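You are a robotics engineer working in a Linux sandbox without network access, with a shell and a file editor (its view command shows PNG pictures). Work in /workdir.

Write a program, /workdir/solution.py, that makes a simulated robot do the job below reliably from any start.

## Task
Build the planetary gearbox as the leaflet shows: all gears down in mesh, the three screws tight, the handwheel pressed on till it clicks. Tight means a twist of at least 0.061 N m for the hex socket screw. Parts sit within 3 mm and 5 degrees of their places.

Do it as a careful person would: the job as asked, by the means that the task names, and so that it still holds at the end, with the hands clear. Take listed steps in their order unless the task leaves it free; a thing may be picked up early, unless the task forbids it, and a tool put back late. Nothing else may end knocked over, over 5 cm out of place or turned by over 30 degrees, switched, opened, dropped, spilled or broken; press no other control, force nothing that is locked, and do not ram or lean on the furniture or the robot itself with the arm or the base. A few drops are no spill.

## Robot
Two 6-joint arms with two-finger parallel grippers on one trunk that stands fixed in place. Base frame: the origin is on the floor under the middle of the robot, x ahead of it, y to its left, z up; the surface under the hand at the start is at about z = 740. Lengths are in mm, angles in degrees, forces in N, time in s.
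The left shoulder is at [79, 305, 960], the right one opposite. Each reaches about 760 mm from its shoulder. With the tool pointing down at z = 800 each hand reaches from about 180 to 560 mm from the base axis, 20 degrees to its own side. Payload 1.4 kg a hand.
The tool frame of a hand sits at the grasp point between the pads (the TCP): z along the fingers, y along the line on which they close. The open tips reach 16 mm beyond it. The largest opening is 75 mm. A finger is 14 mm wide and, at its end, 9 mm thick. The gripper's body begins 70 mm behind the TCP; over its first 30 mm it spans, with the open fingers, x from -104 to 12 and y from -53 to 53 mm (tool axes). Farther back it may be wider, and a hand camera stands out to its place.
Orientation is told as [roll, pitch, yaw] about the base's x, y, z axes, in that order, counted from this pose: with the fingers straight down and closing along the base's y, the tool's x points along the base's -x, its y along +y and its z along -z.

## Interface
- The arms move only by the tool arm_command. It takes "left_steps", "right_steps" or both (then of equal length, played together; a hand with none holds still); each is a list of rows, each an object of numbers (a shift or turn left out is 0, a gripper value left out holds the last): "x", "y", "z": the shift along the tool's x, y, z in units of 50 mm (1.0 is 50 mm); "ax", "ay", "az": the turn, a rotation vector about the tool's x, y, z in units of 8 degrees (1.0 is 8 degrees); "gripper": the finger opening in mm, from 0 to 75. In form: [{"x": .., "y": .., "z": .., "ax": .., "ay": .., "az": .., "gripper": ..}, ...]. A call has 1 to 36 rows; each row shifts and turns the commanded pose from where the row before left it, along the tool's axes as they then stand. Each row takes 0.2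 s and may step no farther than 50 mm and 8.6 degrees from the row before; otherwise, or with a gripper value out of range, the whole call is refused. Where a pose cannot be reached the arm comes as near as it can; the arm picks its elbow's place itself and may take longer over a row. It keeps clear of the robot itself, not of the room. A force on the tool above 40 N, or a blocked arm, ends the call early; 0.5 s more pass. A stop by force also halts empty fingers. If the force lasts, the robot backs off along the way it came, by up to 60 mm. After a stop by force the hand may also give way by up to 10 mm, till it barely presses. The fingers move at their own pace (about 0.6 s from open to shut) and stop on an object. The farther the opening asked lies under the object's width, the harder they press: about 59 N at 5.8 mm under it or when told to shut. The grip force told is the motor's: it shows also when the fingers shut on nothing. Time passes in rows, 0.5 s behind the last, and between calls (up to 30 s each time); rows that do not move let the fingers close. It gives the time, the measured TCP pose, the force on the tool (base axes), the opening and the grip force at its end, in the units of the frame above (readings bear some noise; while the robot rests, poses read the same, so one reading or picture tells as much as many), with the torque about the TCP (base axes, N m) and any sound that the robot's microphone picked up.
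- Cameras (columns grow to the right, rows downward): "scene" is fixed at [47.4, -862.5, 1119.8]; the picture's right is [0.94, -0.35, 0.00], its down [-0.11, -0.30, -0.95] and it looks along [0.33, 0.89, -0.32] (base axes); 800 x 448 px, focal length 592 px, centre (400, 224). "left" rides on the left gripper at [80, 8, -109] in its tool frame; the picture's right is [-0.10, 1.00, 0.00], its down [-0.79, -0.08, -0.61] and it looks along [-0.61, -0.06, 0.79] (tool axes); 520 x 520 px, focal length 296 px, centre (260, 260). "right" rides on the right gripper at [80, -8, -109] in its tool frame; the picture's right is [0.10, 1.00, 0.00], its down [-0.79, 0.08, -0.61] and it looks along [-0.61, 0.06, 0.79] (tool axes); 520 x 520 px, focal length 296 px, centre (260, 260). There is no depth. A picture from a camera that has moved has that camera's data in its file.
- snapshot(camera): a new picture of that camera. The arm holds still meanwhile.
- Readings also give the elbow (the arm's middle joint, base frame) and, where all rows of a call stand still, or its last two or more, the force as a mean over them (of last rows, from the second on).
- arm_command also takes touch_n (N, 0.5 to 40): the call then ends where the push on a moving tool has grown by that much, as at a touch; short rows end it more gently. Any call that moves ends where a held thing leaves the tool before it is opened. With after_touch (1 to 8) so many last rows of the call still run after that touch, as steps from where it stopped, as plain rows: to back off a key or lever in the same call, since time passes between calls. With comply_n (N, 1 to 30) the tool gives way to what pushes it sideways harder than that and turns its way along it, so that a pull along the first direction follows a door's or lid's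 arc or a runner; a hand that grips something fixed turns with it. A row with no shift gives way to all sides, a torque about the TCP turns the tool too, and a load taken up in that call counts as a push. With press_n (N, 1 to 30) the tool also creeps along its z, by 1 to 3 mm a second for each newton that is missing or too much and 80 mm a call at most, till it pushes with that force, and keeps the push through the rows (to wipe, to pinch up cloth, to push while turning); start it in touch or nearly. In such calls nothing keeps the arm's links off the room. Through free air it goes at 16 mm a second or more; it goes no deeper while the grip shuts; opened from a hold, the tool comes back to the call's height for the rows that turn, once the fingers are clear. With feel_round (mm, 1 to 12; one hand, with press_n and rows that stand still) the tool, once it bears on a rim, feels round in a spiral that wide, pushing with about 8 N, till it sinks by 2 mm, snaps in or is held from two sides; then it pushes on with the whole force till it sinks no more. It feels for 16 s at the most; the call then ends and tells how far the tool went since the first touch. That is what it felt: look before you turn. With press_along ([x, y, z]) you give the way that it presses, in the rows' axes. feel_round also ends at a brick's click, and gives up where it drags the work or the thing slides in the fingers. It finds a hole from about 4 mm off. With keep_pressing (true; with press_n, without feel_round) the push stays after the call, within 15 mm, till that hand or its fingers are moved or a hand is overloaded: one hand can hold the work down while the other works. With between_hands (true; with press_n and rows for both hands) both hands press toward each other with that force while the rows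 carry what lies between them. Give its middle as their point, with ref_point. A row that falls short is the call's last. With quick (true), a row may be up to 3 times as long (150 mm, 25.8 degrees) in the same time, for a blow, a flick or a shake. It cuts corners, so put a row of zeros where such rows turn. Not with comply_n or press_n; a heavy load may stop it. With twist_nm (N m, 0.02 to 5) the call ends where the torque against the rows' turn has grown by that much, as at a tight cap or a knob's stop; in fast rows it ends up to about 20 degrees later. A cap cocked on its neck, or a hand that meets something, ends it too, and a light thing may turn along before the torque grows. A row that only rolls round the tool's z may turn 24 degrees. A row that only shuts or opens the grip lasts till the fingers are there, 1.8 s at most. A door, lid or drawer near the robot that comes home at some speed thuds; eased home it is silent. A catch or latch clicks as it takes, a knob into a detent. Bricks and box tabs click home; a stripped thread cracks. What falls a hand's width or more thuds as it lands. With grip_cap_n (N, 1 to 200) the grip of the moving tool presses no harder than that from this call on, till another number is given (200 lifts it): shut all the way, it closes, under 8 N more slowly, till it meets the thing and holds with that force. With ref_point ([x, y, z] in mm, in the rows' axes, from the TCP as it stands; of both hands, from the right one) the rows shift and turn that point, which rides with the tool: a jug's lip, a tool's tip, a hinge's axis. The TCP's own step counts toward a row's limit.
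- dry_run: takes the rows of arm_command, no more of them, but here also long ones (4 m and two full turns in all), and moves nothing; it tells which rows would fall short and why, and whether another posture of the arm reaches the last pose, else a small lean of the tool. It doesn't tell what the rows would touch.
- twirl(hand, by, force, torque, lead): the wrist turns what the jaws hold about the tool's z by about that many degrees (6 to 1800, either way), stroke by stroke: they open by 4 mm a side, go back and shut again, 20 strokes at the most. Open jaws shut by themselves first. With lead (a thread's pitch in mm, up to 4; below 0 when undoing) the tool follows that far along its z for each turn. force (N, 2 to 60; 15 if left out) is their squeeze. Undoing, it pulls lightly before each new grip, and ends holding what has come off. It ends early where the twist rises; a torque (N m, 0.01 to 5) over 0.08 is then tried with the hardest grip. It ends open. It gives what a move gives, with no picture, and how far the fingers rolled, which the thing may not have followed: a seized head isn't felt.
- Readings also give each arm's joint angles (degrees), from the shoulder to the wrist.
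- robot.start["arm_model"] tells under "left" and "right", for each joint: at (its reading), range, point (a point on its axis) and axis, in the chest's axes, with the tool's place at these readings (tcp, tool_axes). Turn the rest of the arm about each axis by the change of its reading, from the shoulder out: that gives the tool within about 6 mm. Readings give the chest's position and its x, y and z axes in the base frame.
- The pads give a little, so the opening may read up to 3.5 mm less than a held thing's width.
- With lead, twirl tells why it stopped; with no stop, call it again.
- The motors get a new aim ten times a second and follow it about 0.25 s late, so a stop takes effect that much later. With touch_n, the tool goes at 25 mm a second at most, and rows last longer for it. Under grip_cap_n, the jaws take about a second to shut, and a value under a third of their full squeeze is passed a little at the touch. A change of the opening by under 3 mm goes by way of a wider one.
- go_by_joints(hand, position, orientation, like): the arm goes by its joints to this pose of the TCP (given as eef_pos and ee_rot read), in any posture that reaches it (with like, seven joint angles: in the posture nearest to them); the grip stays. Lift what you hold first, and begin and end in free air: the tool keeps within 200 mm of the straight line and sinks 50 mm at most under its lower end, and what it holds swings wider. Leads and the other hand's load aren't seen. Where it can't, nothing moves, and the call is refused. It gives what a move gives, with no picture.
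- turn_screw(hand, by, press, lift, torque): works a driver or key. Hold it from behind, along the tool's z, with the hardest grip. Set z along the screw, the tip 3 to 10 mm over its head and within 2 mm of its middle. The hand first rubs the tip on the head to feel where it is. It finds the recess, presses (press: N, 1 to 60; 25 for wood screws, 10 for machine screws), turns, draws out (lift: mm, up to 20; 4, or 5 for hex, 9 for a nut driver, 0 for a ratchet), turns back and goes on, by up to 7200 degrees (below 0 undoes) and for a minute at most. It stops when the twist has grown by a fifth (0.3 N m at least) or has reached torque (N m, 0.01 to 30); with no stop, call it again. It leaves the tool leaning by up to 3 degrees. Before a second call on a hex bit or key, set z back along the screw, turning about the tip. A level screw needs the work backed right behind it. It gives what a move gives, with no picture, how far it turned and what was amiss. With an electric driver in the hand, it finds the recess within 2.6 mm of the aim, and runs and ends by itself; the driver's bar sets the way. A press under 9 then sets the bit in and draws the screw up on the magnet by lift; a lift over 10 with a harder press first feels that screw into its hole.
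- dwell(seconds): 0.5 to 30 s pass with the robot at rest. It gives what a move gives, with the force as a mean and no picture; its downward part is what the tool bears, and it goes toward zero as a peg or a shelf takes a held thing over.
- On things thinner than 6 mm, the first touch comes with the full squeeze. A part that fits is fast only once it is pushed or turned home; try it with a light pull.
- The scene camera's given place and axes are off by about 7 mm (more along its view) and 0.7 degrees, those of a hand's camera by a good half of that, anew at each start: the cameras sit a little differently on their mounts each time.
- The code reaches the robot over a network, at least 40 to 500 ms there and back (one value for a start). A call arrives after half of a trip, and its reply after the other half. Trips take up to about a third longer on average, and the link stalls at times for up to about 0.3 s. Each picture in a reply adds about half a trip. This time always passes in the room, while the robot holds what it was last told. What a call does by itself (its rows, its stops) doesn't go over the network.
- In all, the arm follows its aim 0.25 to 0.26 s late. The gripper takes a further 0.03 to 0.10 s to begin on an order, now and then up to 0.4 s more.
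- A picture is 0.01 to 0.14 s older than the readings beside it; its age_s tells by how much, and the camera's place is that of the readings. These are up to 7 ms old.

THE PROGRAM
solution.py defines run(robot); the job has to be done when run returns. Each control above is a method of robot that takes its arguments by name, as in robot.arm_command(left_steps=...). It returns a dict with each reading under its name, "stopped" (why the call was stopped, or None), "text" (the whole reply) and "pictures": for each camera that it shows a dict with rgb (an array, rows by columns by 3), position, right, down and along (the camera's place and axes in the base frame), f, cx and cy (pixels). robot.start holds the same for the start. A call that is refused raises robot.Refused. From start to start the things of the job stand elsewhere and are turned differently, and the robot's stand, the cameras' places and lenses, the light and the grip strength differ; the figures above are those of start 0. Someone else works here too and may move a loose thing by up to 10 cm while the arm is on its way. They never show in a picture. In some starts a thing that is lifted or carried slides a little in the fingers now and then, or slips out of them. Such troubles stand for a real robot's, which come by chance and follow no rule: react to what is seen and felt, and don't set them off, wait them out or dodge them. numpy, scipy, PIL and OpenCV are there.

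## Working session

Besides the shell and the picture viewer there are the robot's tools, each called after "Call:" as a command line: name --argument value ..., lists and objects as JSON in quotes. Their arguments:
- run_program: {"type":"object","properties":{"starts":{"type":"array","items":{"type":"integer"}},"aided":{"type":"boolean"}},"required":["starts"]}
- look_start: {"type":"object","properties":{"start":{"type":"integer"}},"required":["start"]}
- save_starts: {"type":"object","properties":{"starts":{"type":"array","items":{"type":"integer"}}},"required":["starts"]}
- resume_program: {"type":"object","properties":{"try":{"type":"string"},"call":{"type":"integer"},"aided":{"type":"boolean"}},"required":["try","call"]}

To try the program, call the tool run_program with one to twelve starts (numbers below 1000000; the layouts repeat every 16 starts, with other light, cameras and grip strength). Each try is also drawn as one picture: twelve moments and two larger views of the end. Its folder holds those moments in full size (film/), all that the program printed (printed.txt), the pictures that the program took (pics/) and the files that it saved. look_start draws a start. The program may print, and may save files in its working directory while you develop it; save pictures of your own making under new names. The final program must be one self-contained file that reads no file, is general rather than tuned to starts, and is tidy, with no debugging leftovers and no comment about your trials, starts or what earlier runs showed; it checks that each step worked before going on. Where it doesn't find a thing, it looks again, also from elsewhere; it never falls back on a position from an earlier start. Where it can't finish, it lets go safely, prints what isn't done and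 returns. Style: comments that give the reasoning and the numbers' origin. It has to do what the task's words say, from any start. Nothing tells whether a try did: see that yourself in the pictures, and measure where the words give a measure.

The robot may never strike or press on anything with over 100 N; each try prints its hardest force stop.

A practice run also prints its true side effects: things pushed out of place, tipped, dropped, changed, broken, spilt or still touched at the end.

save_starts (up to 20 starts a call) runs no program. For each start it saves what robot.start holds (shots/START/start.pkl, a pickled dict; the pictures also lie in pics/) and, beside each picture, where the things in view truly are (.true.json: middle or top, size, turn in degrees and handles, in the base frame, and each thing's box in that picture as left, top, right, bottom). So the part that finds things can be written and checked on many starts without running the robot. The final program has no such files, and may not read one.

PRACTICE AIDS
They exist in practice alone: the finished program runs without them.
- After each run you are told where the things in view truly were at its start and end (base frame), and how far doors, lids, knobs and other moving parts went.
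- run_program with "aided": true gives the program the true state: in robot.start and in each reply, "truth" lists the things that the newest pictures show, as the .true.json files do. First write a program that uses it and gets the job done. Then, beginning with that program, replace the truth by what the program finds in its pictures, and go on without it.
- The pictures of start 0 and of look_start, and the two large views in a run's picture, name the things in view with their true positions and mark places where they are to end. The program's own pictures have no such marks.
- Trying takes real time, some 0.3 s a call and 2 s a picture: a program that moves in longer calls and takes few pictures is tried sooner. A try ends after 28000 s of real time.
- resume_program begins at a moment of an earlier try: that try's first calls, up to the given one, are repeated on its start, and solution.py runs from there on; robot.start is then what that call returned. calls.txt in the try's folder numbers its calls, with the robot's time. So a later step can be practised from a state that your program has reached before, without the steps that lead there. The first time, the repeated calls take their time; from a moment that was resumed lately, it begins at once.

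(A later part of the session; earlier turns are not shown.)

```bash
cd /workdir; cat src/30_parts.py src/40_hand.py
```

```text
# ---------------------------------------------------------------- the parts
# Sizes were measured in close pictures. A part's own frame lies in the middle of its underside;
# its x goes through a tooth (through a gap of the ring, along an arm of the keeper).

def disc(radius, x=0.0, y=0.0):
    return circle(radius, 0, 40)[:, :2] + [x, y]


def box(x0, x1, y0, y1):
    return np.array([[x0, y0], [x1, y0], [x1, y1], [x0, y1]], float)


def toothed(count, flank):
    """Outline of a gear; flank lists (radius, half width) from a tooth's foot to its tip."""
    radii, widths = np.array(flank, float).T
    angles = np.degrees(widths / radii)
    angles = np.concatenate([-angles, angles[::-1]]) + np.arange(count)[:, None] * 360.0 / count
    return polar(np.concatenate([radii, radii[::-1]]), angles)[..., :2].reshape(-1, 2)


def three_arms(length, half_width, hub):
    end = polar(half_width, np.arange(-90, 91, 45.0))[:, :2] + [length - half_width, 0]
    root = np.degrees(np.arcsin(half_width / hub))
    arm = np.vstack([end, polar(hub, np.linspace(root, 120 - root, 3))[:, :2]])
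    return np.vstack([arm @ rz(angle)[:2, :2].T for angle in POST_ANGLES])


def channels(rgb, sigma=0.6):
    return np.moveaxis(blur(rgb, sigma) + 6, -1, 0)


def blue(rgb):
    r, g, b = channels(rgb)
    return np.maximum(b - 0.7 * r - 0.5 * g, 0)


def yellow(rgb):
    r, g, b = channels(rgb)
    return np.maximum(np.minimum(g, 1.8 * r - g) - 1.2 * b, 0) * ramp(g / r, 0.64, 0.74) * ramp(b / g, 0.6, 0.46)


def orange(rgb):
    r, g, b = channels(rgb)
    return np.maximum(r - 0.9 * g - 0.6 * b, 0) * ramp(g / r, 0.8, 0.7) * ramp(b / g, 0.9, 0.75)


def red(rgb):
    r, g, b = channels(rgb)
    return np.maximum(r - 1.6 * g, 0) * ramp(b / g, 0.65, 0.8)


def white(rgb):
    r, g, b = channels(rgb)
    return np.maximum(np.minimum(r, 3 * b - 2 * r), 0)


def bright(rgb):
    return np.log(channels(rgb, 0.4).mean(0) / 6)


def dark(rgb):
    """How much darker a spot is than what lies round it."""
    r = channels(rgb, 0.4)[0]
    return 1 - r / cv2.morphologyEx(blur(r, 1.0), cv2.MORPH_CLOSE, np.ones((25, 25), np.uint8))


class Kind:
    """A kind of part: a stack of prisms (bottom, top, outlines, shade of the side, shade of the top)."""

    def __init__(self, name, count, tint, layers, period=0.0, margin=3.0, fine=0.25):
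        self.name, self.count, self.tint, self.layers = name, count, tint, layers
        self.period = period            # the turn after which it looks the same; 0 if it is round
        self.margin, self.fine = margin, fine
        self.height = max(layer[1] for layer in layers)
        self.middle = (self.height + min(layer[0] for layer in layers)) / 2
        self.radius = max(np.linalg.norm(np.vstack(layer[2]), axis=1).max() for layer in layers)

    def hull(self, pose, grown=0.0):
        rims = [circle(np.linalg.norm(np.vstack(outlines), axis=1).max() + grown, z, 16)
                for bottom, top, outlines, _, _ in self.layers for z in (0 if bottom == top else bottom, top)]
        return pose.at(np.vstack(rims))

    def solids(self, pose, grown=0.0):
        """Convex solids that together cover the part; the ring and the keeper leave room to look past them."""
        if self.radius < 30:
            return [self.hull(pose, grown)]
        if self.period < 120:
            pieces = [np.vstack([polar(r, a + np.array([0, 10, 20])) for r in (46 - grown, 57.5 + grown)])
                      for a in range(0, 360, 20)]
        else:
            arm = np.column_stack([box(-5, 54 + grown, -10 - grown, 10 + grown), np.zeros(4)])
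            pieces = [arm @ rz(angle).T for angle in POST_ANGLES]
        return [pose.at(np.vstack([piece, piece + UP * self.height])) for piece in pieces]

    def draw(self, eye, yaw, half, step):
        """The part's tops, its sides and its surroundings, as a camera at eye casts them on the plane at mid-height."""
        size = 2 * round(half / step) + 1
        canvas = np.zeros((2 * size, 2 * size, 3), np.uint8)
        slope = flat(eye) / max(eye[2] - self.height, 1.0)
        for bottom, top, outlines, side, face in self.layers:
            outlines = [points @ rz(yaw)[:2, :2].T for points in outlines]
            for z in np.linspace(bottom, top, 1 + int(np.ceil((top - bottom) * slope / max(step, 0.5)))):
                grow = (eye[2] - self.height / 2) / (eye[2] - z)
                cast = [np.rint((((points - eye[:2]) * grow + eye[:2]) * 2 / step + size - 0.5) * 16).astype(np.int32)
                        for points in outlines]
                cv2.fillPoly(canvas, cast, (int(250 * face), 0, 1) if z == top else (0, int(250 * side), 1), shift=4)
        shades = cv2.resize(canvas[..., :2].astype(np.float32) / 250, (size, size), interpolation=cv2.INTER_AREA)
        support = cv2.distanceTransform(1 - canvas[::2, ::2, 2], cv2.DIST_L2, 3) <= self.margin / step
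        return shades, support.astype(np.float32)

    def match(self, view, image, mask, pose, reach, step, yaws, gain=1.0):
        """The best of the poses near this one, by correlation over what is not hidden.

        How bright the sides are against the tops depends on the light: gain is the factor on the
        sides' shade, and the result tells in .gain which one would have fitted best.
        """
        eye = pose.inverse().at(view.camera.p)
        plane = pose @ Pose([0, 0, self.height / 2])
        half = self.radius + self.margin + 1 + self.height / 2 * min(flat(eye) / max(eye[2] - self.height, 1), 3)
        wide = (round(half / step) + round(reach / step) + 1) * step
        patch = view.from_above(image, plane, wide, step)
        seen = (view.from_above(mask, plane, wide, step) > 0.99).astype(np.float32)
        patch = patch * seen / max(float((patch * seen).max()), 1e-6)

        def total(a, b):
            return cv2.matchTemplate(a, b, cv2.TM_CCORR)
        results = []
        for yaw in yaws:
            faces, support = self.draw(eye, yaw, half, step)
            faces = blur(faces, 0.9 / view.scale(pose.p) / step)
            shades = (faces[..., 0] + gain * faces[..., 1]) * support
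            n, both = total(seen, support) + 1e-3, total(patch, shades)
            found, wanted = total(patch, support), total(seen, shades)
            spread = (total(patch * patch, support) - found ** 2 / n) * (total(seen, shades ** 2) - wanted ** 2 / n)
            share = wanted / shades.sum()
            scores = (both - found * wanted / n) / np.sqrt(np.maximum(spread, 0) + (0.004 * n) ** 2) * (share > 0.2)
            column, row, score = peak(scores)
            results.append((score, column, row, share[round(row), round(column)], yaw, faces, support))
        best = int(np.argmax([result[0] for result in results]))
        score, column, row, share, yaw, faces, support = results[best]
        if 0 < best < len(yaws) - 1:
            a, c = results[best - 1][0], results[best + 1][0]
            yaw += (yaws[1] - yaws[0]) * 0.5 * (a - c) / min(a - 2 * score + c, -1e-9)
        window = np.s_[round(row):round(row) + len(support), round(column):round(column) + len(support)]
        used = seen[window] * support > 0
        tops, sides, _ = np.linalg.lstsq(np.column_stack([faces[used], support[used]]), patch[window][used], rcond=None)[0]
        middle = (len(scores) - 1) / 2
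        pose = pose @ Pose([(column - middle) * step, (row - middle) * step, 0], rz(yaw))
        pose.score, pose.share, pose.gain = score, float(share), float(np.clip(sides / max(tops, 1e-3), 0.3, 2.2))
        return pose

    def fit(self, view, pose, reach=6.0, hidden=(), any_yaw=True, coarse=False):
        """The part's pose in a view, sought in the plane of the given one; with .score and visible .share."""
        image, mask = view.tinted(self.tint), view.free_of(hidden).astype(np.float32)
        step = max(0.8 / view.scale(pose.p), self.radius / 60, reach / 60)
        count = int(np.ceil(np.radians(self.period) * self.radius / max(2 * step, 1.2))) if any_yaw else 0
        count = min(count, 20)
        yaws = np.arange(count) * self.period / count if count > 1 else [0.0]
        pose = self.match(view, image, mask, pose, reach, step, yaws)
        if coarse:
            return pose
        notch = self.period / count if count > 1 else min(self.period / 6, 3.0)
        for spread in (notch, 0, notch / 2):
            pose = self.match(view, image, mask, pose, max(2 * step, 1.0), self.fine,
                              [-spread, 0, spread] if spread else [0.0], pose.gain)
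        return pose


def gear(count, flank, end, height, side, more=()):
    """The layers of a gear. Its teeth taper over 2.5 mm at both faces, from this flank to that at the end."""
    between = (np.array(flank) + end) / 2
    levels = (0, 1.2, 2.5, height - 2.5, height - 1.2, height)
    return [(bottom, top, [*more, toothed(count, shape)], side, 1)
            for bottom, top, shape in zip(levels, levels[1:], (end, between, flank, between, end))]


PLANET = Kind("planet", 3, blue, gear(18, [(15.4, 1.7), (18, 1.35), (19.6, 0.7)], [(15.4, 1.3), (17.4, 0.6), (18.9, 0.3)],
                                      14, 0.5, [disc(7)]), period=20)
SUN = Kind("sun gear", 1, yellow, gear(12, [(9.4, 1.5), (12, 1.35), (13.6, 0.65)], [(9.4, 1.2), (11.4, 0.6), (12.9, 0.3)], 14, 0.9)
           + [(14, 26, [disc(4.8)], 0.9, 1), (26, 38, [disc(4)], 0.9, 1)], period=30)
RING = Kind("ring gear", 1, orange, gear(48, [(46.4, 2.3), (48, 1.75), (50.5, 0.85)], [(47.1, 2.7), (48.6, 2.4), (50.5, 1.2)],
                                         15, 0.5, [disc(57)]), period=7.5, fine=0.4)
KEEPER = Kind("keeper", 1, white, [
    (0, 8, [three_arms(54, 8, 13.5), disc(5.4)] + [disc(2.75, *polar(30, a)[:2]) for a in POST_ANGLES], 0.5, 1)],
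    period=120, fine=0.3)
HANDWHEEL = Kind("handwheel", 1, red, [(0, 13, [disc(16.5)], 0.7, 1), (13, 16, [disc(15.5)], 0.7, 1)])
# A bearing's steel mirrors its surroundings; the dark seal between its rings is what shows steadily.
BEARING = Kind("bearing", 3, bright, [(7, 7, [disc(11), disc(4.2)], 1, 1), (6.6, 6.6, [disc(9.25), disc(6)], 0.2, 0.2)],
               margin=0, fine=0.2)
SCREW = Kind("screw", 3, dark, [(0, 0.7, [disc(1.6)], 1, 1), (0.7, 1.4, [disc(2.1)], 1, 1), (1.4, 10, [disc(2.5)], 1, 1),
                                (10, 14.5, [disc(4.1)], 1, 1), (14.5, 15, [disc(3.7)], 1, 1)], fine=0.2)
HEAD = Kind("screw's head", 3, dark, [(0, 4.5, [disc(4.1)], 1, 1), (4.5, 5, [disc(3.7)], 1, 1)], margin=2, fine=0.2)
PARTS = (BEARING, SUN, PLANET, RING, KEEPER, SCREW, HANDWHEEL)

# The board that carries the bearings and the key's holder; its frame lies on the bench under the key.
BOARD_SIDES = (-57, 39, -33, 176)
BOARD_TOP, PEG_SHOULDER, PEG_TOP, HOLDER_TOP, HANDLE_BOTTOM, HANDLE_TOP = 12.0, 18.0, 23.0, 60.0, 108.0, 135.0
PEGS = [(15.0, 55.0 + 46 * k) for k in range(3)]
HANDLE = Kind("key", 1, red, [(0, HANDLE_TOP - HANDLE_BOTTOM, [box(-36, 36, -10, 10)], 0.7, 1)], period=180, fine=1.0)
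BOARD = Kind("board", 1, dark, [
    (0, BOARD_TOP, [box(*BOARD_SIDES)], 1, 0),
    (BOARD_TOP, BOARD_TOP, [disc(2.8, -31, 75 + 38 * k) for k in range(3)], 1, 1),
    (BOARD_TOP, PEG_SHOULDER, [disc(6, *peg) for peg in PEGS], 0.8, 0.8),
    (PEG_SHOULDER, PEG_TOP, [disc(3.5, *peg) for peg in PEGS], 0.8, 0.8),
    (BOARD_TOP, HOLDER_TOP, [disc(10.5)], 0.7, 0.7)], period=360, fine=1.0)


def wood(rgb):
    r, g, b = channels(rgb, 1.0)
    return (b < 0.86 * g) & (b > 0.42 * g) & (g > 0.72 * r) & (g < r)


def wood_level(view):
    """How bright the bench is in this picture."""
    return float(np.median(np.append(view.rgb[..., 0][view.tinted(wood) > 0], 150)))


def blobs(mask):
    """Middle, area and longest extent (pixels) of each patch in a mask."""
    _, _, stats, middles = cv2.connectedComponentsWithStats(mask.astype(np.uint8))
    return zip(middles[1:], stats[1:, 4], stats[1:, 2:4].max(1))


def hunches(view, kind, z):
    """Places where a patch of the right colour and size suggests a part that stands at height z."""
    image = view.tinted(kind.tint) * view.free
    if kind is BEARING:
        mask = cv2.morphologyEx((view.tinted(white) > 25).astype(np.uint8), cv2.MORPH_CLOSE, np.ones((5, 5)))
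        mask = (mask > 0) & (view.free > 0)
    elif kind is SCREW:
        mask = (image > 0.55) & (view.tinted(white) < 60)
    elif kind is KEEPER:
        mask = image > 0.7 * wood_level(view)
    else:
        mask = image > 12
    for middle, area, extent in blobs(mask):
        place = view.locate(middle, z + kind.height / 2)
        size = view.scale(place) * np.hypot(2 * kind.radius, kind.height)
        if 0.4 * size < extent < 1.7 * size and area > 0.03 * size ** 2 and flat(place - view.camera.p) < 620:
            yield Pose([place[0], place[1], z])


def wood_around(view, kind, pose):
    """The share of wood in what lies round a part; the leaflet's drawings have none."""
    around = pose.at(np.vstack([circle(kind.radius + gap, 0) for gap in (6, 12)]))
    open_view = view.shows(around, view.free_of([kind.hull(pose, 2)]))
    return np.mean(sample(view.tinted(wood), view.project(around[open_view]))) if open_view.sum() > 8 else 0.0


def sightings(view, kind, z):
    """The parts of one kind that a view shows, roughly, if they stand at height z."""
    if kind not in view.sighted:
        view.sighted[kind] = []
        for guess in hunches(view, kind, z):
            if kind is HANDLE or wood_around(view, kind, guess) > 0.4:
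                pose = kind.fit(view, guess, 0.8 * kind.radius + 2, coarse=True)
                if pose.score > 0.6 and pose.share > 0.45:
                    weight = (pose.score - 0.5) * pose.share * min(view.scale(pose.p), 1.0)
                    view.sighted[kind].append((view.project(pose.at([0, 0, kind.middle])), pose, weight))
    found = []
    for pixel, first, weight in view.sighted[kind]:         # the calibration may have changed since
        pose = Pose(view.locate(pixel, z + kind.middle) - UP * kind.middle, first.R)
        pose.view, pose.share, pose.weight = view, first.share, weight
        found.append(pose)
    return found


def agree(poses, within):
    """Merge sightings of the same thing; those that most pictures bear out come first."""
    groups = []
    for pose in sorted(poses, key=lambda pose: -pose.weight):
        group = next((group for group in groups if flat(group[0].p - pose.p) < within), None)
        if group is None:
            groups.append([pose])
        else:
            group.append(pose)
    merged = []
    for group in groups:
        weights = np.array([pose.weight for pose in group])
        pose = Pose(np.average([pose.p for pose in group], 0, weights ** 2), group[0].R)
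        pose.weight, pose.group = weights.sum(), group
        merged.append(pose)
    return sorted(merged, key=lambda pose: -pose.weight)

# ---------------------------------------------------------------- the arms
# Friction makes each joint stop short of its command (degrees, measured from the readings).
TRAIL_DOWN = np.array([0.35, 0.65, 0.35, -0.35, 0.0, 0.0])       # on a straight way down
TRAIL_UP = np.array([0.0, -0.8, -0.85, 0.6, 0.0, 0.0])
FRICTION = np.array([0.35, 0.72, 0.6, 0.47, 0.4, 0.4])           # half the difference between the two
SAG = np.array([0.0, -0.07, -0.25, 0.12, 0.0, 0.0])              # their mean
SWING_BACK = 1.0                # the first joint comes from this far aside, so that it always trails the same way
SWING_PLAY = 0.17               # its gear's play to either side, which the readings do not show
STIFFNESS = np.array([40.0, 40.0, 40.0, 10.0, 10.0, 10.0])      # N m per radian, from pressing on the bench
# The robot keeps the corners of the gripper's body and of its camera ahead of these x (found by dry runs).
BODY_CORNERS = np.array([[x, y, z] for x in (12, -104) for y in (-53, 53) for z in (-70, -100)] + [[96, 0, -122]], float)
BODY_LIMITS = np.array([174.0] * 8 + [112.0])


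class Hand:
    """One arm. Poses given to and by it are true ones: the readings, corrected by the calibration."""

    def __init__(self, robot, name):
        self.robot, self.name = robot, name
        self.side = 1 if name == "right" else -1
        self.offsets, self.mount = np.zeros(6), camera_mount(self.side)
        self.fingers, self.sightings = None, []
        self.thing = self.hold = None       # the part that it holds, and the tool's pose in that part's frame
        self.q, self.play, self.heard = None, 0.0, ""
        self.read(robot.start)
        self.aim = self.q.copy()            # the commanded joint angles
        self.trail = TRAIL_DOWN             # how far they lay beyond the readings after the last way down
        self.touching = False

    def read(self, reply):
        self.reply = reply
        axes = Rotation.from_euler("xyz", reply[self.name + "_ee_rot"], degrees=True).as_matrix() @ DOWN
        q = inverse(Pose(reply[self.name + "_eef_pos"], axes), self.side)
        if q is None:
            q = np.delete(reply[self.name + "_joint angles"], 2)
        if self.q is not None:
            self.play = np.clip(q[0] - self.q[0], -SWING_PLAY, SWING_PLAY)
        q[0] -= self.play
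        self.q = q
        self.opening = reply[self.name + "_opening"]
        self.force = np.array(reply[self.name + "_force"])
        self.heard += str(reply.get("heard") or "")
        note("  heard", reply["heard"]) if reply.get("heard") else 0
        return reply

    def true_pose(self, q):
        return forward(q + self.offsets, self.side)

    @property
    def pose(self):
        return self.true_pose(self.q)

    @property
    def part(self):
        """The pose of the held part."""
        return self.pose @ self.hold.inverse()

    def load(self, tool):
        """Solids that cover the held part, if any, with the tool at this pose."""
        return [] if self.thing is None else self.thing.kind.solids(tool @ self.hold.inverse(), 1)

    def holds(self):
        """Whether the part is still there; the pads give by up to 3.5 mm."""
        return self.opening > GRIPS[self.thing.kind].width - 4.5

    def joints(self, pose):
        """The readings at which the tool truly has this pose, or None."""
        q = inverse(pose, self.side)
        return None if q is None else q - self.offsets

    def spare(self, pose):
        """How far a pose is from being out of reach: degrees of a joint, or half the mm to the robot's stand."""
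        q = self.joints(pose)
        if q is None:
            return -90.0
        return min(leeway(q), float(np.min(forward(q, self.side).at(BODY_CORNERS)[:, 0] - BODY_LIMITS)) / 2)

    def outward(self, place):
        """The yaw at which the camera lies between this place and the arm's first axis."""
        return heading(place - shoulder(self.side))

    def look(self):
        return View(self, self.robot.snapshot(camera=self.name)["pictures"][self.name])

    def send(self, aims, grip=None, **options):
        """Command these joint angles one row each, in as many calls as it takes."""
        for first in range(0, len(aims), 36):
            rows, last = [], forward(self.aim, self.side)
            for aim in aims[first:first + 36]:
                pose = forward(aim, self.side)
                shift, turned = last.R.T @ (pose.p - last.p) / 50, turn_vector(last.R.T @ pose.R) / 8
                rows.append(dict(zip(("x", "y", "z", "ax", "ay", "az"), map(float, [*shift, *turned]))))
                if grip is not None:
                    rows[-1]["gripper"] = float(grip)
                last, self.aim = pose, np.array(aim)
            reply = self.read(self.robot.arm_command(**{self.name + "_steps": rows}, **options))
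            if reply["stopped"] or "short" in reply["text"]:
                self.aim = self.q.copy()        # the robot has set its commanded pose to the measured one
                note("  cut", reply["stopped"], [line[:200] for line in reply["text"].split("\n") if "short" in line])
                if reply["stopped"] and "twist_nm" not in options:
                    raise Trouble(reply["stopped"])
                break
        return reply

    def jump(self, aim):
        """Command joint angles outright; rows only add to the last command, so their errors pile up."""
        pose = forward(aim, self.side)
        angles = Rotation.from_matrix(pose.R @ DOWN).as_euler("xyz", degrees=True)
        try:
            self.read(self.robot.go_by_joints(hand=self.name, position=pose.p.tolist(), orientation=angles.tolist(),
                                              like=np.insert(aim, 2, 0).tolist()))
            self.aim = np.array(aim)
        except self.robot.Refused:
            note("jump refused", aim)
            self.send(self.rows_to(self.aim, aim, 15.0))

    def rows_to(self, start, goal, step):
        """Joint angles on the way from one set to another, at most step mm and 8 degrees apart."""
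        a, b = forward(start, self.side), forward(goal, self.side)
        way = [forward(start + (goal - start) * share, self.side) for share in np.linspace(0, 1, 9)]
        length = 8 * max(np.linalg.norm(u.p - v.p) for u, v in zip(way, way[1:]))
        angle = 8 * max(np.linalg.norm(turn_vector(u.R.T @ v.R)) for u, v in zip(way, way[1:]))
        count = int(np.ceil(max(length / step, angle / 8, 1)))
        aims = []
        for share in np.arange(1, count + 1) / count:
            q = start + (goal - start) * share
            pose = forward(q, self.side)
            # Joint space never leaves the reach; short ways are made straight, long ones level.
            straight = a.p + (b.p - a.p) * share
            place = straight if flat(b.p - a.p) < 60 else np.append(pose.p[:2], straight[2])
            better = inverse(Pose(place, pose.R), self.side)
            aims.append(better if leeway(better) > 0 else q)
        return aims

    def go(self, *poses, step=30.0, grip=None, rest=1):
        """Move through these poses; friction leaves the tool up to about 8 mm short."""
        aims = [self.aim]
        for pose in poses:
            goal = self.joints(pose)
            if leeway(goal) < -2:
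                raise Trouble("a place is out of reach")
            aims += self.rows_to(aims[-1], np.clip(goal, LOWEST, HIGHEST), step)
        return self.send(aims[1:] + [aims[-1]] * rest, grip)

    def set_grip(self, opening, **options):
        return self.send([self.aim], opening, **options)

    def toward(self, q, place):
        """Joint angles like q, but with the TCP at this place; the last two joints and the pitch are kept."""
        ways = np.array([[0, 0, 0, 0, 0, 0], [1, 0, 0, 0, 0, 0], [0, 1, 0, -1, 0, 0], [0, 0, 1, -1, 0, 0]], float)
        for _ in range(5):
            places = self.true_pose(q + 0.01 * ways).p
            slopes = (places[1:] - places[0]).T * 100
            q = q + np.clip(np.linalg.lstsq(slopes, place - places[0], rcond=0.02)[0], -15, 15) @ ways[1:]
        return q

    def lifted(self, q, height):
        return self.toward(q, self.true_pose(q).p + UP * height)

    def descend(self, goal, beyond=0.0, height=32.0):
        """Come straight down to a pose, and go on beyond it unless something is in the way.

        The joints stick and slip in short moves. Only on a long, steady way down do they trail by the
        same amount each time, so each correction is made by going up and coming down again.
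        """
        wanted = self.joints(goal)
        if leeway(wanted) < 0:
            raise Trouble("a place is out of reach")
        if self.touching or self.pose.p[2] < goal.p[2] + 5:
            self.rise(goal.p[2] + height / 2 - self.pose.p[2])
        aim = self.lifted(wanted, height) - [SWING_BACK, 0, 0, 0, 0, 0]
        for joint in (4, 5):
            error = wanted[joint] - self.q[joint]
            aim[joint] = wanted[joint] + np.sign(error) * FRICTION[joint] if abs(error) > 0.4 else self.q[joint]
        self.jump(aim)
        # What the wrist's last joints still lack is made up for by the others.
        wanted[4:] = self.q[4:]
        wanted = self.toward(wanted, goal.p)
        heights = np.linspace(height, -beyond, 1 + int(np.ceil((height + beyond) / 3.5)))[1:]
        aims = [self.lifted(wanted, z) + self.trail for z in heights]
        self.send(aims + aims[-1:])
        self.touching = beyond > 0
        if not self.touching and self.pose.p[2] < goal.p[2] + 4:
            self.trail = self.trail + 0.6 * (self.aim - self.q - self.trail) * [1, 1, 1, 1, 0, 0]
            self.trail = TRAIL_DOWN + np.clip(self.trail - TRAIL_DOWN, -0.6, 0.6)

    def thrust(self, q, force):
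        """How far the command must lie beyond these joint angles to push straight down with this force."""
        levers = (self.true_pose(q).p[2] - self.true_pose(q + 0.01 * np.eye(6)).p[:, 2]) / np.radians(0.01) / 1000
        return np.degrees(force * levers / STIFFNESS)

    def press(self, depth, force):
        """Go on straight down by this depth from where the tool stands, and push there."""
        wanted = self.lifted(self.q, -depth)
        aims = self.rows_to(self.aim, wanted + self.trail + self.thrust(wanted, force), 4.0)
        self.touching = True
        return self.send(aims + aims[-1:])

    def follow(self, poses, push, **options):
        """Move through close poses with each joint's friction made up for, and push down meanwhile."""
        aims, last = [self.aim], self.q
        for pose in poses:
            q = self.joints(pose)
            lead = FRICTION * np.clip((q - last) / 0.15, -1, 1)
            aims += self.rows_to(aims[-1], q + SAG + lead + self.thrust(q, push), 20.0)
            last = q
        self.touching = True
        return self.send(aims[1:], **options)

    def swivel(self, centre, angles, push, **options):
        """Turn the tool about the upright through a point, by each of these angles from where it stands."""
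        hold = Pose(centre).inverse() @ self.pose
        return self.follow([Pose(centre, rz(angle)) @ hold for angle in angles], push, **options)

    def rise(self, height, step=10.0, grip=None):
        """Go straight up from where the tool stands."""
        level = self.q + TRAIL_UP + [self.play, 0, 0, 0, 0, 0]
        aims = self.rows_to(self.aim, level, 15.0)
        self.touching = False
        return self.send(aims + self.rows_to(level, self.lifted(level, max(height, 1)), step), grip)

    @property
    def twist(self):
        """The torque (N m) with which the work resists a clockwise turn; the wrist's friction is in it."""
        return float(self.reply[self.name + "_moment"][2])

    def ease(self):
        """Take the push off, without moving."""
        aim = self.q + 0.5 * self.trail
        return self.send(self.rows_to(self.aim, aim, 10.0))
```

```bash
cd /workdir; cat src/50_room.py src/55_grasp.py src/60_job.py
```

```text
# ---------------------------------------------------------------- free room

def along_line(corners, spacing):
    """Points on a chain of straight lines, at most spacing apart."""
    corners = np.array(corners, float)
    return np.vstack([np.linspace(a, b, 2 + int(np.linalg.norm(b - a) / spacing)) for a, b in zip(corners, corners[1:])])


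@lru_cache(maxsize=64)
def gripper_points(*openings):
    """Points on the gripper's underside in the tool frame (from the description and from pictures)."""
    points = []
    for opening, sign in product(openings, (1, -1)):
        for tip, knee, root in ((0, 0, 0), (7, 10, 25)):
            edge = [(7, root, -53), (7, knee, -18), (6, tip, TIP), (-6, tip, TIP), (-21, tip, -1), (-62, knee, -38),
                    (-100, knee, -66)]
            points.append((along_line(edge, 5) + [0, opening / 2, 0]) * [1, sign, 1])
    for z in (-68, -100):
        points.append(along_line([(12, -50, z), (12, 50, z), (-104, 50, z), (-104, -50, z), (12, -50, z)], 10))
    points.append(along_line([(-45, -50, -68), (-45, 50, -68)], 10))
    points.append(circle(90, -150, 36) - [TCP_FROM_WRIST[0], 0, 0])                 # the wrist's motor
    for y in (-18, 0, 18):                                                          # the camera on its bar
        points.append(along_line([(10, y / 2, -117), (64, y, -117), (80, y, -106), (96, y, -122)], 8))
    return np.vstack(points)


class Room:
    """What stands on the bench, as upright blocks with rounded corners, and the leaflets behind them."""

    def __init__(self, backdrop):
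        self.backdrop = backdrop
        self.blocks = np.zeros((0, 8))

    def add(self, pose, top, radius=0.0, at=(0, 0), half=(0, 0), hollow=-1e3):
        """A block in the frame of a pose: a box of these half sizes, grown by radius, with a round hollow."""
        block = [*pose.at([*at, top]), np.radians(pose.yaw), *half, radius, hollow]
        self.blocks = np.vstack([self.blocks, block])

    def add_part(self, kind, pose):
        if kind is KEEPER:
            for angle in POST_ANGLES:
                self.add(pose @ Pose([0, 0, 0], rz(angle)), kind.height, 8, (23, 0), (23, 0))
        elif kind is RING:
            self.add(pose, kind.height, kind.radius, hollow=46)
        elif kind is SUN:
            self.add(pose, 14, kind.radius)
            self.add(pose, kind.height, 5)
        else:
            self.add(pose, kind.height, kind.radius)

    def add_base(self, base):
        self.add(base, DISC_TOP, DISC_RADIUS)
        self.add(base, POST_TOP, 3)
        for angle in POST_ANGLES:
            self.add(base, POST_TOP, 4, polar(POST_CIRCLE, angle)[:2])

    def add_board(self, board):
        self.add(board, BOARD_TOP, 0, (-9, 71.5), (48, 104.5))
        self.add(board, HOLDER_TOP, 10.5)
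        self.add(board, HANDLE_TOP, 0, half=(36, 10))
        for peg in PEGS:
            self.add(board, PEG_SHOULDER, 6, peg)
            self.add(board, PEG_TOP, 3.5, peg)

    def gaps(self, points, floor=0.0):
        """Distance from each point to the nearest thing that is higher than floor; below 0 inside it."""
        blocks = self.blocks[self.blocks[:, 2] > floor + 0.5]
        x, y, top, yaw, half_x, half_y, radius, hollow = blocks.T
        dx, dy = points[:, :1] - x, points[:, 1:2] - y
        u = np.abs(dx * np.cos(yaw) + dy * np.sin(yaw)) - half_x
        v = np.abs(dy * np.cos(yaw) - dx * np.sin(yaw)) - half_y
        beside = np.hypot(np.maximum(u, 0), np.maximum(v, 0)) + np.minimum(np.maximum(u, v), 0) - radius
        beside, above = np.maximum(beside, hollow - np.hypot(dx, dy)), points[:, 2:] - top
        gaps = np.hypot(np.maximum(beside, 0), np.maximum(above, 0)) + np.minimum(np.maximum(beside, above), 0)
        # The leaflets lean back by about 32 degrees from the upright.
        before = np.interp(points[:, 1], *self.backdrop) - points[:, 0]
        return np.minimum(gaps.min(1), 0.85 * before + 0.53 * (points[:, 2] - TABLE))

    def clearance(self, tool, openings, floor=0.0):
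        """How free a gripper is at this pose. Its upper parts are less well known and must keep farther off."""
        points = gripper_points(*openings)
        return float(np.min(self.gaps(tool.at(points), floor) - 5 * ramp(points[:, 2], -20, -60)))


class Bench:
    """A map of where the views show bare wood, and where the white leaflets begin behind the parts."""
    STEP, MIDDLE, HALF = 5.0, Pose([600, 0, TABLE]), 700

    def __init__(self, views):
        def laid_flat(view, mask):
            return view.from_above(mask.astype(np.float32) * view.free, self.MIDDLE, self.HALF, self.STEP)
        seen = sum(laid_flat(view, view.free) for view in views)
        self.wood = sum(laid_flat(view, view.tinted(wood)) for view in views) / np.maximum(seen, 1)
        paper = sum(laid_flat(view, view.tinted(white) > 0.9 * wood_level(view)) for view in views)
        ticks = np.arange(len(seen)) * self.STEP - self.HALF
        sheets = (paper > self.wood * seen) & (ticks + self.MIDDLE.p[0] > 400)
        sheets = cv2.morphologyEx(sheets.astype(np.uint8), cv2.MORPH_CLOSE, np.ones((7, 7)))
        sheets = cv2.morphologyEx(sheets, cv2.MORPH_OPEN, np.ones((15, 7)))         # wider than any part
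        front = np.argmax(sheets, 1)
        # A leaflet stands on the bench; pale floor beyond the bench's end has no wood before it.
        standing = sheets.any(1) & (self.wood[np.arange(len(front)), front - 8] > 0.5)
        standing = cv2.blur(standing[:, None].astype(np.float32), (1, 21))[:, 0] > 0.45
        front = np.where(standing & sheets.any(1), ticks[front] + self.MIDDLE.p[0], 1200.0)
        self.backdrop = ticks, cv2.erode(front[:, None], np.ones((5, 1)))[:, 0] - self.STEP

    def bare(self, points):
        return np.nan_to_num(sample(self.wood, (points[..., :2] - self.MIDDLE.p[:2] + self.HALF) / self.STEP))

# ---------------------------------------------------------------- grasps

class Grip:
    """How a kind of part is held: where on the part, how wide it is there, and how high the fingertips end."""

    def __init__(self, width, tips, gap, at=0.0, ways=(0.0,), straddle=None):
        self.width, self.tips, self.at, self.ways = width, tips, at, ways
        self.opening = straddle or width + 2 * gap      # wide enough for the tips to reach the ground beside it


# at is the distance from the part's middle along its x; ways are the tool's yaws in the part's frame.
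GRIPS = {
    BEARING: Grip(22, 0.5, 5),
    SUN: Grip(9.6, 16.5, 7, straddle=42),       # by the shaft: the teeth must stay free
    PLANET: Grip(39, 1.5, 6),                   # the pads close on two teeth each
    RING: Grip(10.5, 2, 7, 51.7, (90, -90)),    # by its wall; it is wider than the gripper
    KEEPER: Grip(16, 0.7, 6, 23),               # across an arm, with the hub toward the camera
    SCREW: Grip(8.5, 10.3, 7),                  # by the head
    HANDWHEEL: Grip(33, 1.5, 7),
}
LEANS = (0, 7, -7, 14, -14, -21, 21, 28, 35, 42, 48)
HOVER = 45.0


def holding(kind, yaw, lean):
    """The tool's pose in a part's frame."""
    grip = GRIPS[kind]
    # A leaning finger ends in a corner 5 mm off its middle, and should meet the part 3 mm above that.
    height = grip.tips + TIP * np.cos(np.radians(lean)) + 5 * abs(np.sin(np.radians(lean)))
    back = (height - grip.tips - 3) * np.tan(np.radians(lean))
    return Pose(polar(-back, yaw, height) + [grip.at, 0, 0], tool_axes(yaw, lean))


def alike(kind, pose):
    """All the poses in which a part looks the same."""
    return [pose @ Pose([0, 0, 0], rz(angle)) for angle in np.arange(0, 360, kind.period or 10)]


def nearest_alike(kind, pose, yaw):
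    return pose @ Pose([0, 0, 0], rz(yaw - pose.yaw + wrap(pose.yaw - yaw, kind.period or 1e-3)))


def within_reach(hand, pose):
    """High poses reach less far, so they are drawn in toward the shoulder."""
    for _ in range(25):
        if leeway(hand.joints(pose)) > 1:
            break
        pose = pose.moved(polar(-8, hand.outward(pose.p)))
    return pose


def vantage(hand, target, swing, ahead, height, lean):
    """A pose from which the camera looks at a target; as near to the wanted one as the arm gets, or None."""
    yaw = hand.outward(target) + swing
    place = target + polar(ahead, yaw, height)
    for _ in range(40):
        pose = Pose(place, tool_axes(yaw, lean))
        if hand.spare(pose) > 5:
            return pose
        if leeway(hand.joints(pose)) > 5:
            place = place + [10, 0, 0]          # too near the robot's stand
        else:
            place = place - polar(10, hand.outward(place))
            lean = min(lean + 1.5, 25)
            yaw = heading(target - place + polar(110, yaw))
    return None


def cheapest(options, cost_of):
    """The lowest total cost and its option. Options come as (known part of the cost, option)."""
    best = np.inf, None
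    for known, option in sorted(options, key=lambda pair: pair[0]):
        if known >= best[0] - 0.05:
            break
        cost = known + cost_of(option)
        if cost < best[0]:
            best = cost, option
    return best


def twist(hand, tool):
    """What it costs to have the wrist turned away from its middle."""
    return 0.4 * (wrap(tool.yaw + 180 - hand.outward(tool.p)) / 90) ** 2


def effort(hand, room, tool, openings, floor):
    """How awkward a tool pose and the way down to it are; infinite where they are not possible."""
    spare = hand.spare(tool)
    if spare > 2:
        spare = min(spare, hand.spare(tool.moved(UP * (HOVER + 10))))
    if spare <= 2:
        return np.inf
    clear = room.clearance(tool, openings, floor)
    if clear < -1:
        return np.inf
    return 3 * ramp(spare, 14, 2) ** 2 + 6 * ramp(clear, 6, -1) ** 2


def best_pick(hand, room, thing, lean, way):
    """The least effort to take a thing with this lean, and the thing's pose that goes with it."""
    hold, grip = holding(thing.kind, way, lean), GRIPS[thing.kind]

    def cost_of(pose):
        tool = pose @ hold
        cost = effort(hand, room, tool.moved(-UP * grip.tips), (grip.width, grip.opening), pose.p[2])
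        if cost < np.inf:
            eye = (tool @ hand.mount).p
            for rise in (0, HOVER):         # the key may stand between the camera and the part
                cost += 0.7 * (room.gaps(np.linspace(pose.p + UP * 40, eye + UP * rise, 20)).min() < 5)
        return cost
    return cheapest([(twist(hand, pose @ hold), pose) for pose in alike(thing.kind, thing.pose)], cost_of)


def best_place(hand, room, kind, seats, hold, floor=0.0):
    """The least effort to set a held part on one of these seats, and that seat as the part should lie."""
    openings = GRIPS[kind].width, GRIPS[kind].width + 7
    return cheapest([(twist(hand, pose @ hold), pose) for seat in seats for pose in alike(kind, seat)],
                    lambda pose: effort(hand, room, pose @ hold, openings, floor))


def clear_way(hand, room, goal, opening, load=None):
    """Poses that lead the hand to a goal, as low as the things on the bench allow; load: points in the tool frame."""
    start = hand.pose
    points = gripper_points(opening)[::3]
    points = points if load is None else np.vstack([points, load])
    ways = []
    for z in range(int(min(start.p[2], goal.p[2])), 975, 15):
        way = [within_reach(hand, Pose([*pose.p[:2], max(z, pose.p[2])], pose.R)) for pose in (start, goal)]
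        if min(leeway(hand.joints(pose)) for pose in way) < -2:
            continue
        aims = hand.rows_to(hand.joints(way[0]), hand.joints(way[1]), 20)
        # On its way the tool sags by up to 12 mm and cuts the corners.
        clear = min(room.gaps(hand.true_pose(q).at(points) - UP * 12).min() for q in aims)
        if clear > 12:
            return way
        ways.append((clear, way))
    if not ways or max(clear for clear, _ in ways) < 0:
        raise Trouble("there is no clear way")
    return max(ways, key=lambda way: way[0])[1]

# ---------------------------------------------------------------- the bench

class Thing:
    """A part and where it is: on the bench, or once it is built in, in the base's frame."""

    def __init__(self, kind, pose):
        self.kind, self.pose = kind, pose
        self.askew = False          # it does not lie flat, so it cannot be built in as it is taken
        self.turned = 0.0           # degrees that a screw has been driven in
        self.tight = False


# Wide pictures are taken from these places of the right hand (x, y, yaw); the left hand's are mirrored.
LOOKOUTS = ((250, -130, 25), (390, -90, 25), (440, -250, 0), (400, -400, -15), (250, -380, -10))
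OTHER_LOOKOUTS = ((280, -230, 0), (310, -70, 50), (430, -150, -30), (470, -300, 45), (410, -430, 35), (300, -450, 15))


class Survey:
    """Calibrates the arms, and keeps track of where everything is."""

    def __init__(self, robot):
        self.robot = robot
        self.hands = [Hand(robot, "right"), Hand(robot, "left")]
        self.start_views = {hand: View(hand, robot.start["pictures"][hand.name]) for hand in self.hands}
        self.views = []                 # the wide pictures in which parts are looked for
        self.base = self.board = self.bench = self.area = None
        self.loose, self.built = [], []

    def placed(self, kind):
        return [thing for thing in self.built if thing.kind is kind]

    def room(self, without=None):
        room = Room(self.bench.backdrop)
        room.add_base(self.base)
        room.add_board(self.board)
        for thing in self.loose:
            if thing is not without:
                room.add_part(thing.kind, thing.pose)
        for thing in self.built:
            if thing is not without:
                room.add_part(thing.kind, self.base @ thing.pose)
        return room

    @staticmethod
    def parking(hand):
        return Pose([270, -380 * hand.side, 950], tool_axes(0))

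    def park(self, hand):
        here = hand.pose
        if here.p[2] < 900:
            hand.go(within_reach(hand, Pose([*here.p[:2], 925], here.R)))
        hand.go(self.parking(hand), step=45, rest=0)

    def first_look(self, hand):
        """Wide pictures from the bench's near edge, where nothing tall stands; they also show the fingers."""
        views = [self.start_views[hand]]
        for x, y, yaw in ((265, 380, -10), (265, 260, 0), (275, 140, 15)):
            hand.go(Pose([x, -y * hand.side, 935], tool_axes(yaw * hand.side)), step=45, rest=2)
            views.append(hand.look())
        hand.fingers = views[0], finger_edges(views)
        calibrate([hand], Pose([0, 0, TABLE]))
        self.views += views
        return views

    def wide_look(self, hand, lookouts, height=945):
        """Pictures of the bench from above, with shut fingers, which hide less."""
        views = []
        for x, y, yaw in lookouts:
            pose = within_reach(hand, Pose([x, y * hand.side, height], tool_axes(yaw * hand.side, 3)))
            hand.go(pose, step=45, grip=0, rest=2)
            views.append(hand.look())
        self.views += views
        return views

    def sight_base(self, view, near=None):
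        """Add a view of the bare base to its hand's calibration, if it shows well."""
        view.update()
        place, score = spot_base(view, near, 260 if near is None else 120)
        base = fit_base(view, Pose(place), doubt=10, tilt_doubt=3, find_yaw=True) if score > 0.45 else None
        if base is None or base.posts_seen < 2 or base.rim_points < 45:
            return False
        view.hand.sightings.append((view.q, view.camera.inverse() @ base))
        self.base = calibrate([hand for hand in self.hands if hand.sightings], self.base or
                              Pose([*base.p[:2], TABLE], rz(base.yaw)))
        return True

    def study_base(self, hand):
        """Look at the base from several sides and heights, which tells the arm's joint offsets apart."""
        for swing, ahead, height, lean in ((0, 20, 170, 0), (-50, 40, 130, 0), (-85, 30, 90, 0), (0, 45, 90, 0),
                                           (50, 40, 130, 0), (85, 30, 90, 0), (0, -20, 150, 20)):
            pose = vantage(hand, self.base.p, swing, ahead, height, lean)
            if pose is not None:
                hand.go(pose, grip=75, rest=2)
                self.views.append(hand.look())
                self.sight_base(self.views[-1], self.base.p)
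                note("base", hand.name, swing, pose.p, len(hand.sightings), hand.offsets, self.base.p, self.base.yaw)

    def survey(self):
        """The readings are off by degrees, so both arms are first calibrated against the base and the parts."""
        self.park(self.hands[1])
        for hand in self.hands:
            any(self.sight_base(view) for view in self.first_look(hand)[::-1])
            if self.base is None and hand is self.hands[-1]:
                any(self.sight_base(view) for view in self.wide_look(hand, OTHER_LOOKOUTS))
            self.park(hand)
        if self.base is None:
            any(self.sight_base(view) for view in self.wide_look(self.hands[0], OTHER_LOOKOUTS))
        if self.base is None:
            raise Trouble("the base was not found")
        for hand in self.hands:
            self.study_base(hand)
            self.wide_look(hand, LOOKOUTS)
            self.park(hand)
        for view in self.views:
            view.update()
        keep("survey", dict(state=freeze(self), views=[frozen_view(v) for v in self.views]))
        self.refine()
        self.bench = Bench(self.views)
        self.take_stock()
        self.area = cv2.convexHull(np.float32([thing.pose.p[:2] for thing in self.loose] + [self.base.p[:2]]))

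    def refine(self):
        """Parts that show from several places carry the calibration over to the rest of the bench."""
        marks = []
        for kind in (SUN, PLANET, RING, KEEPER, SCREW, HANDWHEEL):
            for best in self.seen(kind, TABLE, 30)[:kind.count]:
                marks.append([(pose.view, pose.at([0, 0, kind.middle])) for pose in best.group if pose.share > 0.8])
        self.base = calibrate(self.hands, self.base, [mark for mark in marks if len(mark) > 1])
        for view in self.views:
            view.update()

    def seen(self, kind, z, within):
        return agree([pose for view in self.views for pose in sightings(view, kind, z)], within)

    def take_stock(self):
        """Find the board and the loose parts in the wide pictures."""
        bearings = self.seen(BEARING, TABLE + BOARD_TOP, 12)
        self.board = self.find_board(bearings[:3]) or self.board
        if self.board is None:
            raise Trouble("the board with the key was not found")
        self.loose = []
        for kind in sorted(PARTS, key=lambda kind: -kind.radius):
            found = [Thing(kind, pose) for pose in self.seen(kind, TABLE, 10 + kind.radius / 4)
                     if self.plausible(kind, pose)]
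            if kind is BEARING:
                found += [Thing(kind, pose) for pose in bearings if self.on_board(pose.p)]
            found.sort(key=lambda thing: -thing.pose.weight)
            self.loose += found[:kind.count - len(self.placed(kind))]
        [note("stock", thing.kind.name, thing.pose.p, thing.pose.weight, len(thing.pose.group)) for thing in self.loose]

    def on_board(self, place):
        x, y, _ = self.board.inverse().at(place)
        return BOARD_SIDES[0] < x < BOARD_SIDES[1] and BOARD_SIDES[2] < y < BOARD_SIDES[3]

    def plausible(self, kind, pose):
        """Pegs, holes and posts look like screws, but no part lies inside another thing."""
        return self.room().gaps(pose.at([[0, 0, 1.0]]))[0] > 0 and (kind.radius > 12 or len(pose.group) > 1)

    def find_board(self, bearings):
        """The board's pose, from the key's red handle and then from the board's own dark edges and pegs."""
        handles = self.seen(HANDLE, TABLE + HANDLE_BOTTOM, 25)
        if not handles or not (bearings or self.board):
            return None
        handle = handles[0]
        toward = self.board.at([0, 100, 0]) if self.board else np.median([pose.p for pose in bearings], 0)
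        guess = Pose([*handle.p[:2], TABLE], rz(handle.yaw + (0 if handle.inverse().at(toward)[1] > 0 else 180)))
        corners = guess.at(np.column_stack([box(*BOARD_SIDES), np.zeros(4)]))
        views = [view for view in self.views if view.shows(corners).sum() > 2]
        fits = []
        for view in sorted(views, key=lambda view: flat(view.camera.p - guess.p))[:4]:
            image, mask = view.tinted(dark), view.free_of([HANDLE.hull(handle)]).astype(np.float32)
            pose = BOARD.match(view, image, mask, guess, 20, 2.0, np.arange(-8, 8.1, 2))
            fits.append(BOARD.match(view, image, mask, pose, 3, 1.0, [-1, 0, 1]))
        fits = [pose for pose in fits if pose.score > 0.4]
        note("board", guess.p, guess.yaw, [(f.p, f.yaw, f.score) for f in fits])
        if not fits:
            return self.board or guess
        return Pose(np.median([pose.p for pose in fits], 0),
                    guess.R @ rz(np.median([wrap(pose.yaw - guess.yaw) for pose in fits])))

    def see_base(self, view, doubt=4.0, guess=None):
        """Correct the base's pose from a view; False if it is not there."""
        hidden, keepers = view.hand.load(view.tool), self.placed(KEEPER)
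        base = fit_base(view, guess or self.base, hidden, doubt, posts=not keepers, find_yaw=guess is not None)
        note(" base", None if base is None else (base.p - self.base.p, wrap(base.yaw - self.base.yaw), base.R[:2, 2] * 57.3, base.rim_points, base.posts_seen))
        if base is None or abs(base.p[2] - TABLE) > 8:
            return False
        yaw = base.yaw
        for keeper in keepers:          # it hides the posts, and tells the base's turn in their stead
            pose = KEEPER.fit(view, base @ keeper.pose, 2, hidden, any_yaw=False)
            if pose.score < 0.6 or abs(wrap(pose.yaw - base.yaw, 120)) > 3:
                pose = KEEPER.fit(view, base @ keeper.pose, 2, hidden)
            note(" keeper", (base.inverse() @ pose).p, wrap(pose.yaw - base.yaw, 120), pose.score, pose.share)
            if pose.score < 0.45:
                return False
            yaw = pose.yaw
        # The base looks the same every 120 degrees; it is taken to have turned the least.
        self.base = base @ Pose([0, 0, 0], rz(self.base.yaw + wrap(yaw - self.base.yaw, 120) - base.yaw))
        return True

    def find_base(self, views):
        """Look for the base in these views, also where it may have been pushed to."""
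        spots = [(*spot_base(view, self.base.p, 130, laden=True), view) for view in views]
        for place, score, view in sorted(spots, key=lambda spot: -spot[1])[:4]:
            note(" spot", place - self.base.p, score)
            if score > 0.35 and self.see_base(view, 12, Pose(place, self.base.R)):
                return True
        return False

    def look_again(self, closer):
        """Forget where the loose things were, and find them anew."""
        self.views = []
        for hand in self.hands:
            self.wide_look(hand, LOOKOUTS)
            self.wide_look(hand, OTHER_LOOKOUTS, 945 - 25 * min(closer, 1))
            self.park(hand)
        keep(f"look{int(self.hands[1].reply['time_s'])}", dict(state=freeze(self), views=[frozen_view(v) for v in self.views], built=[(t.kind.name, t.pose.p, t.pose.R) for t in self.built]))
        self.find_base(self.views)
        self.take_stock()
```

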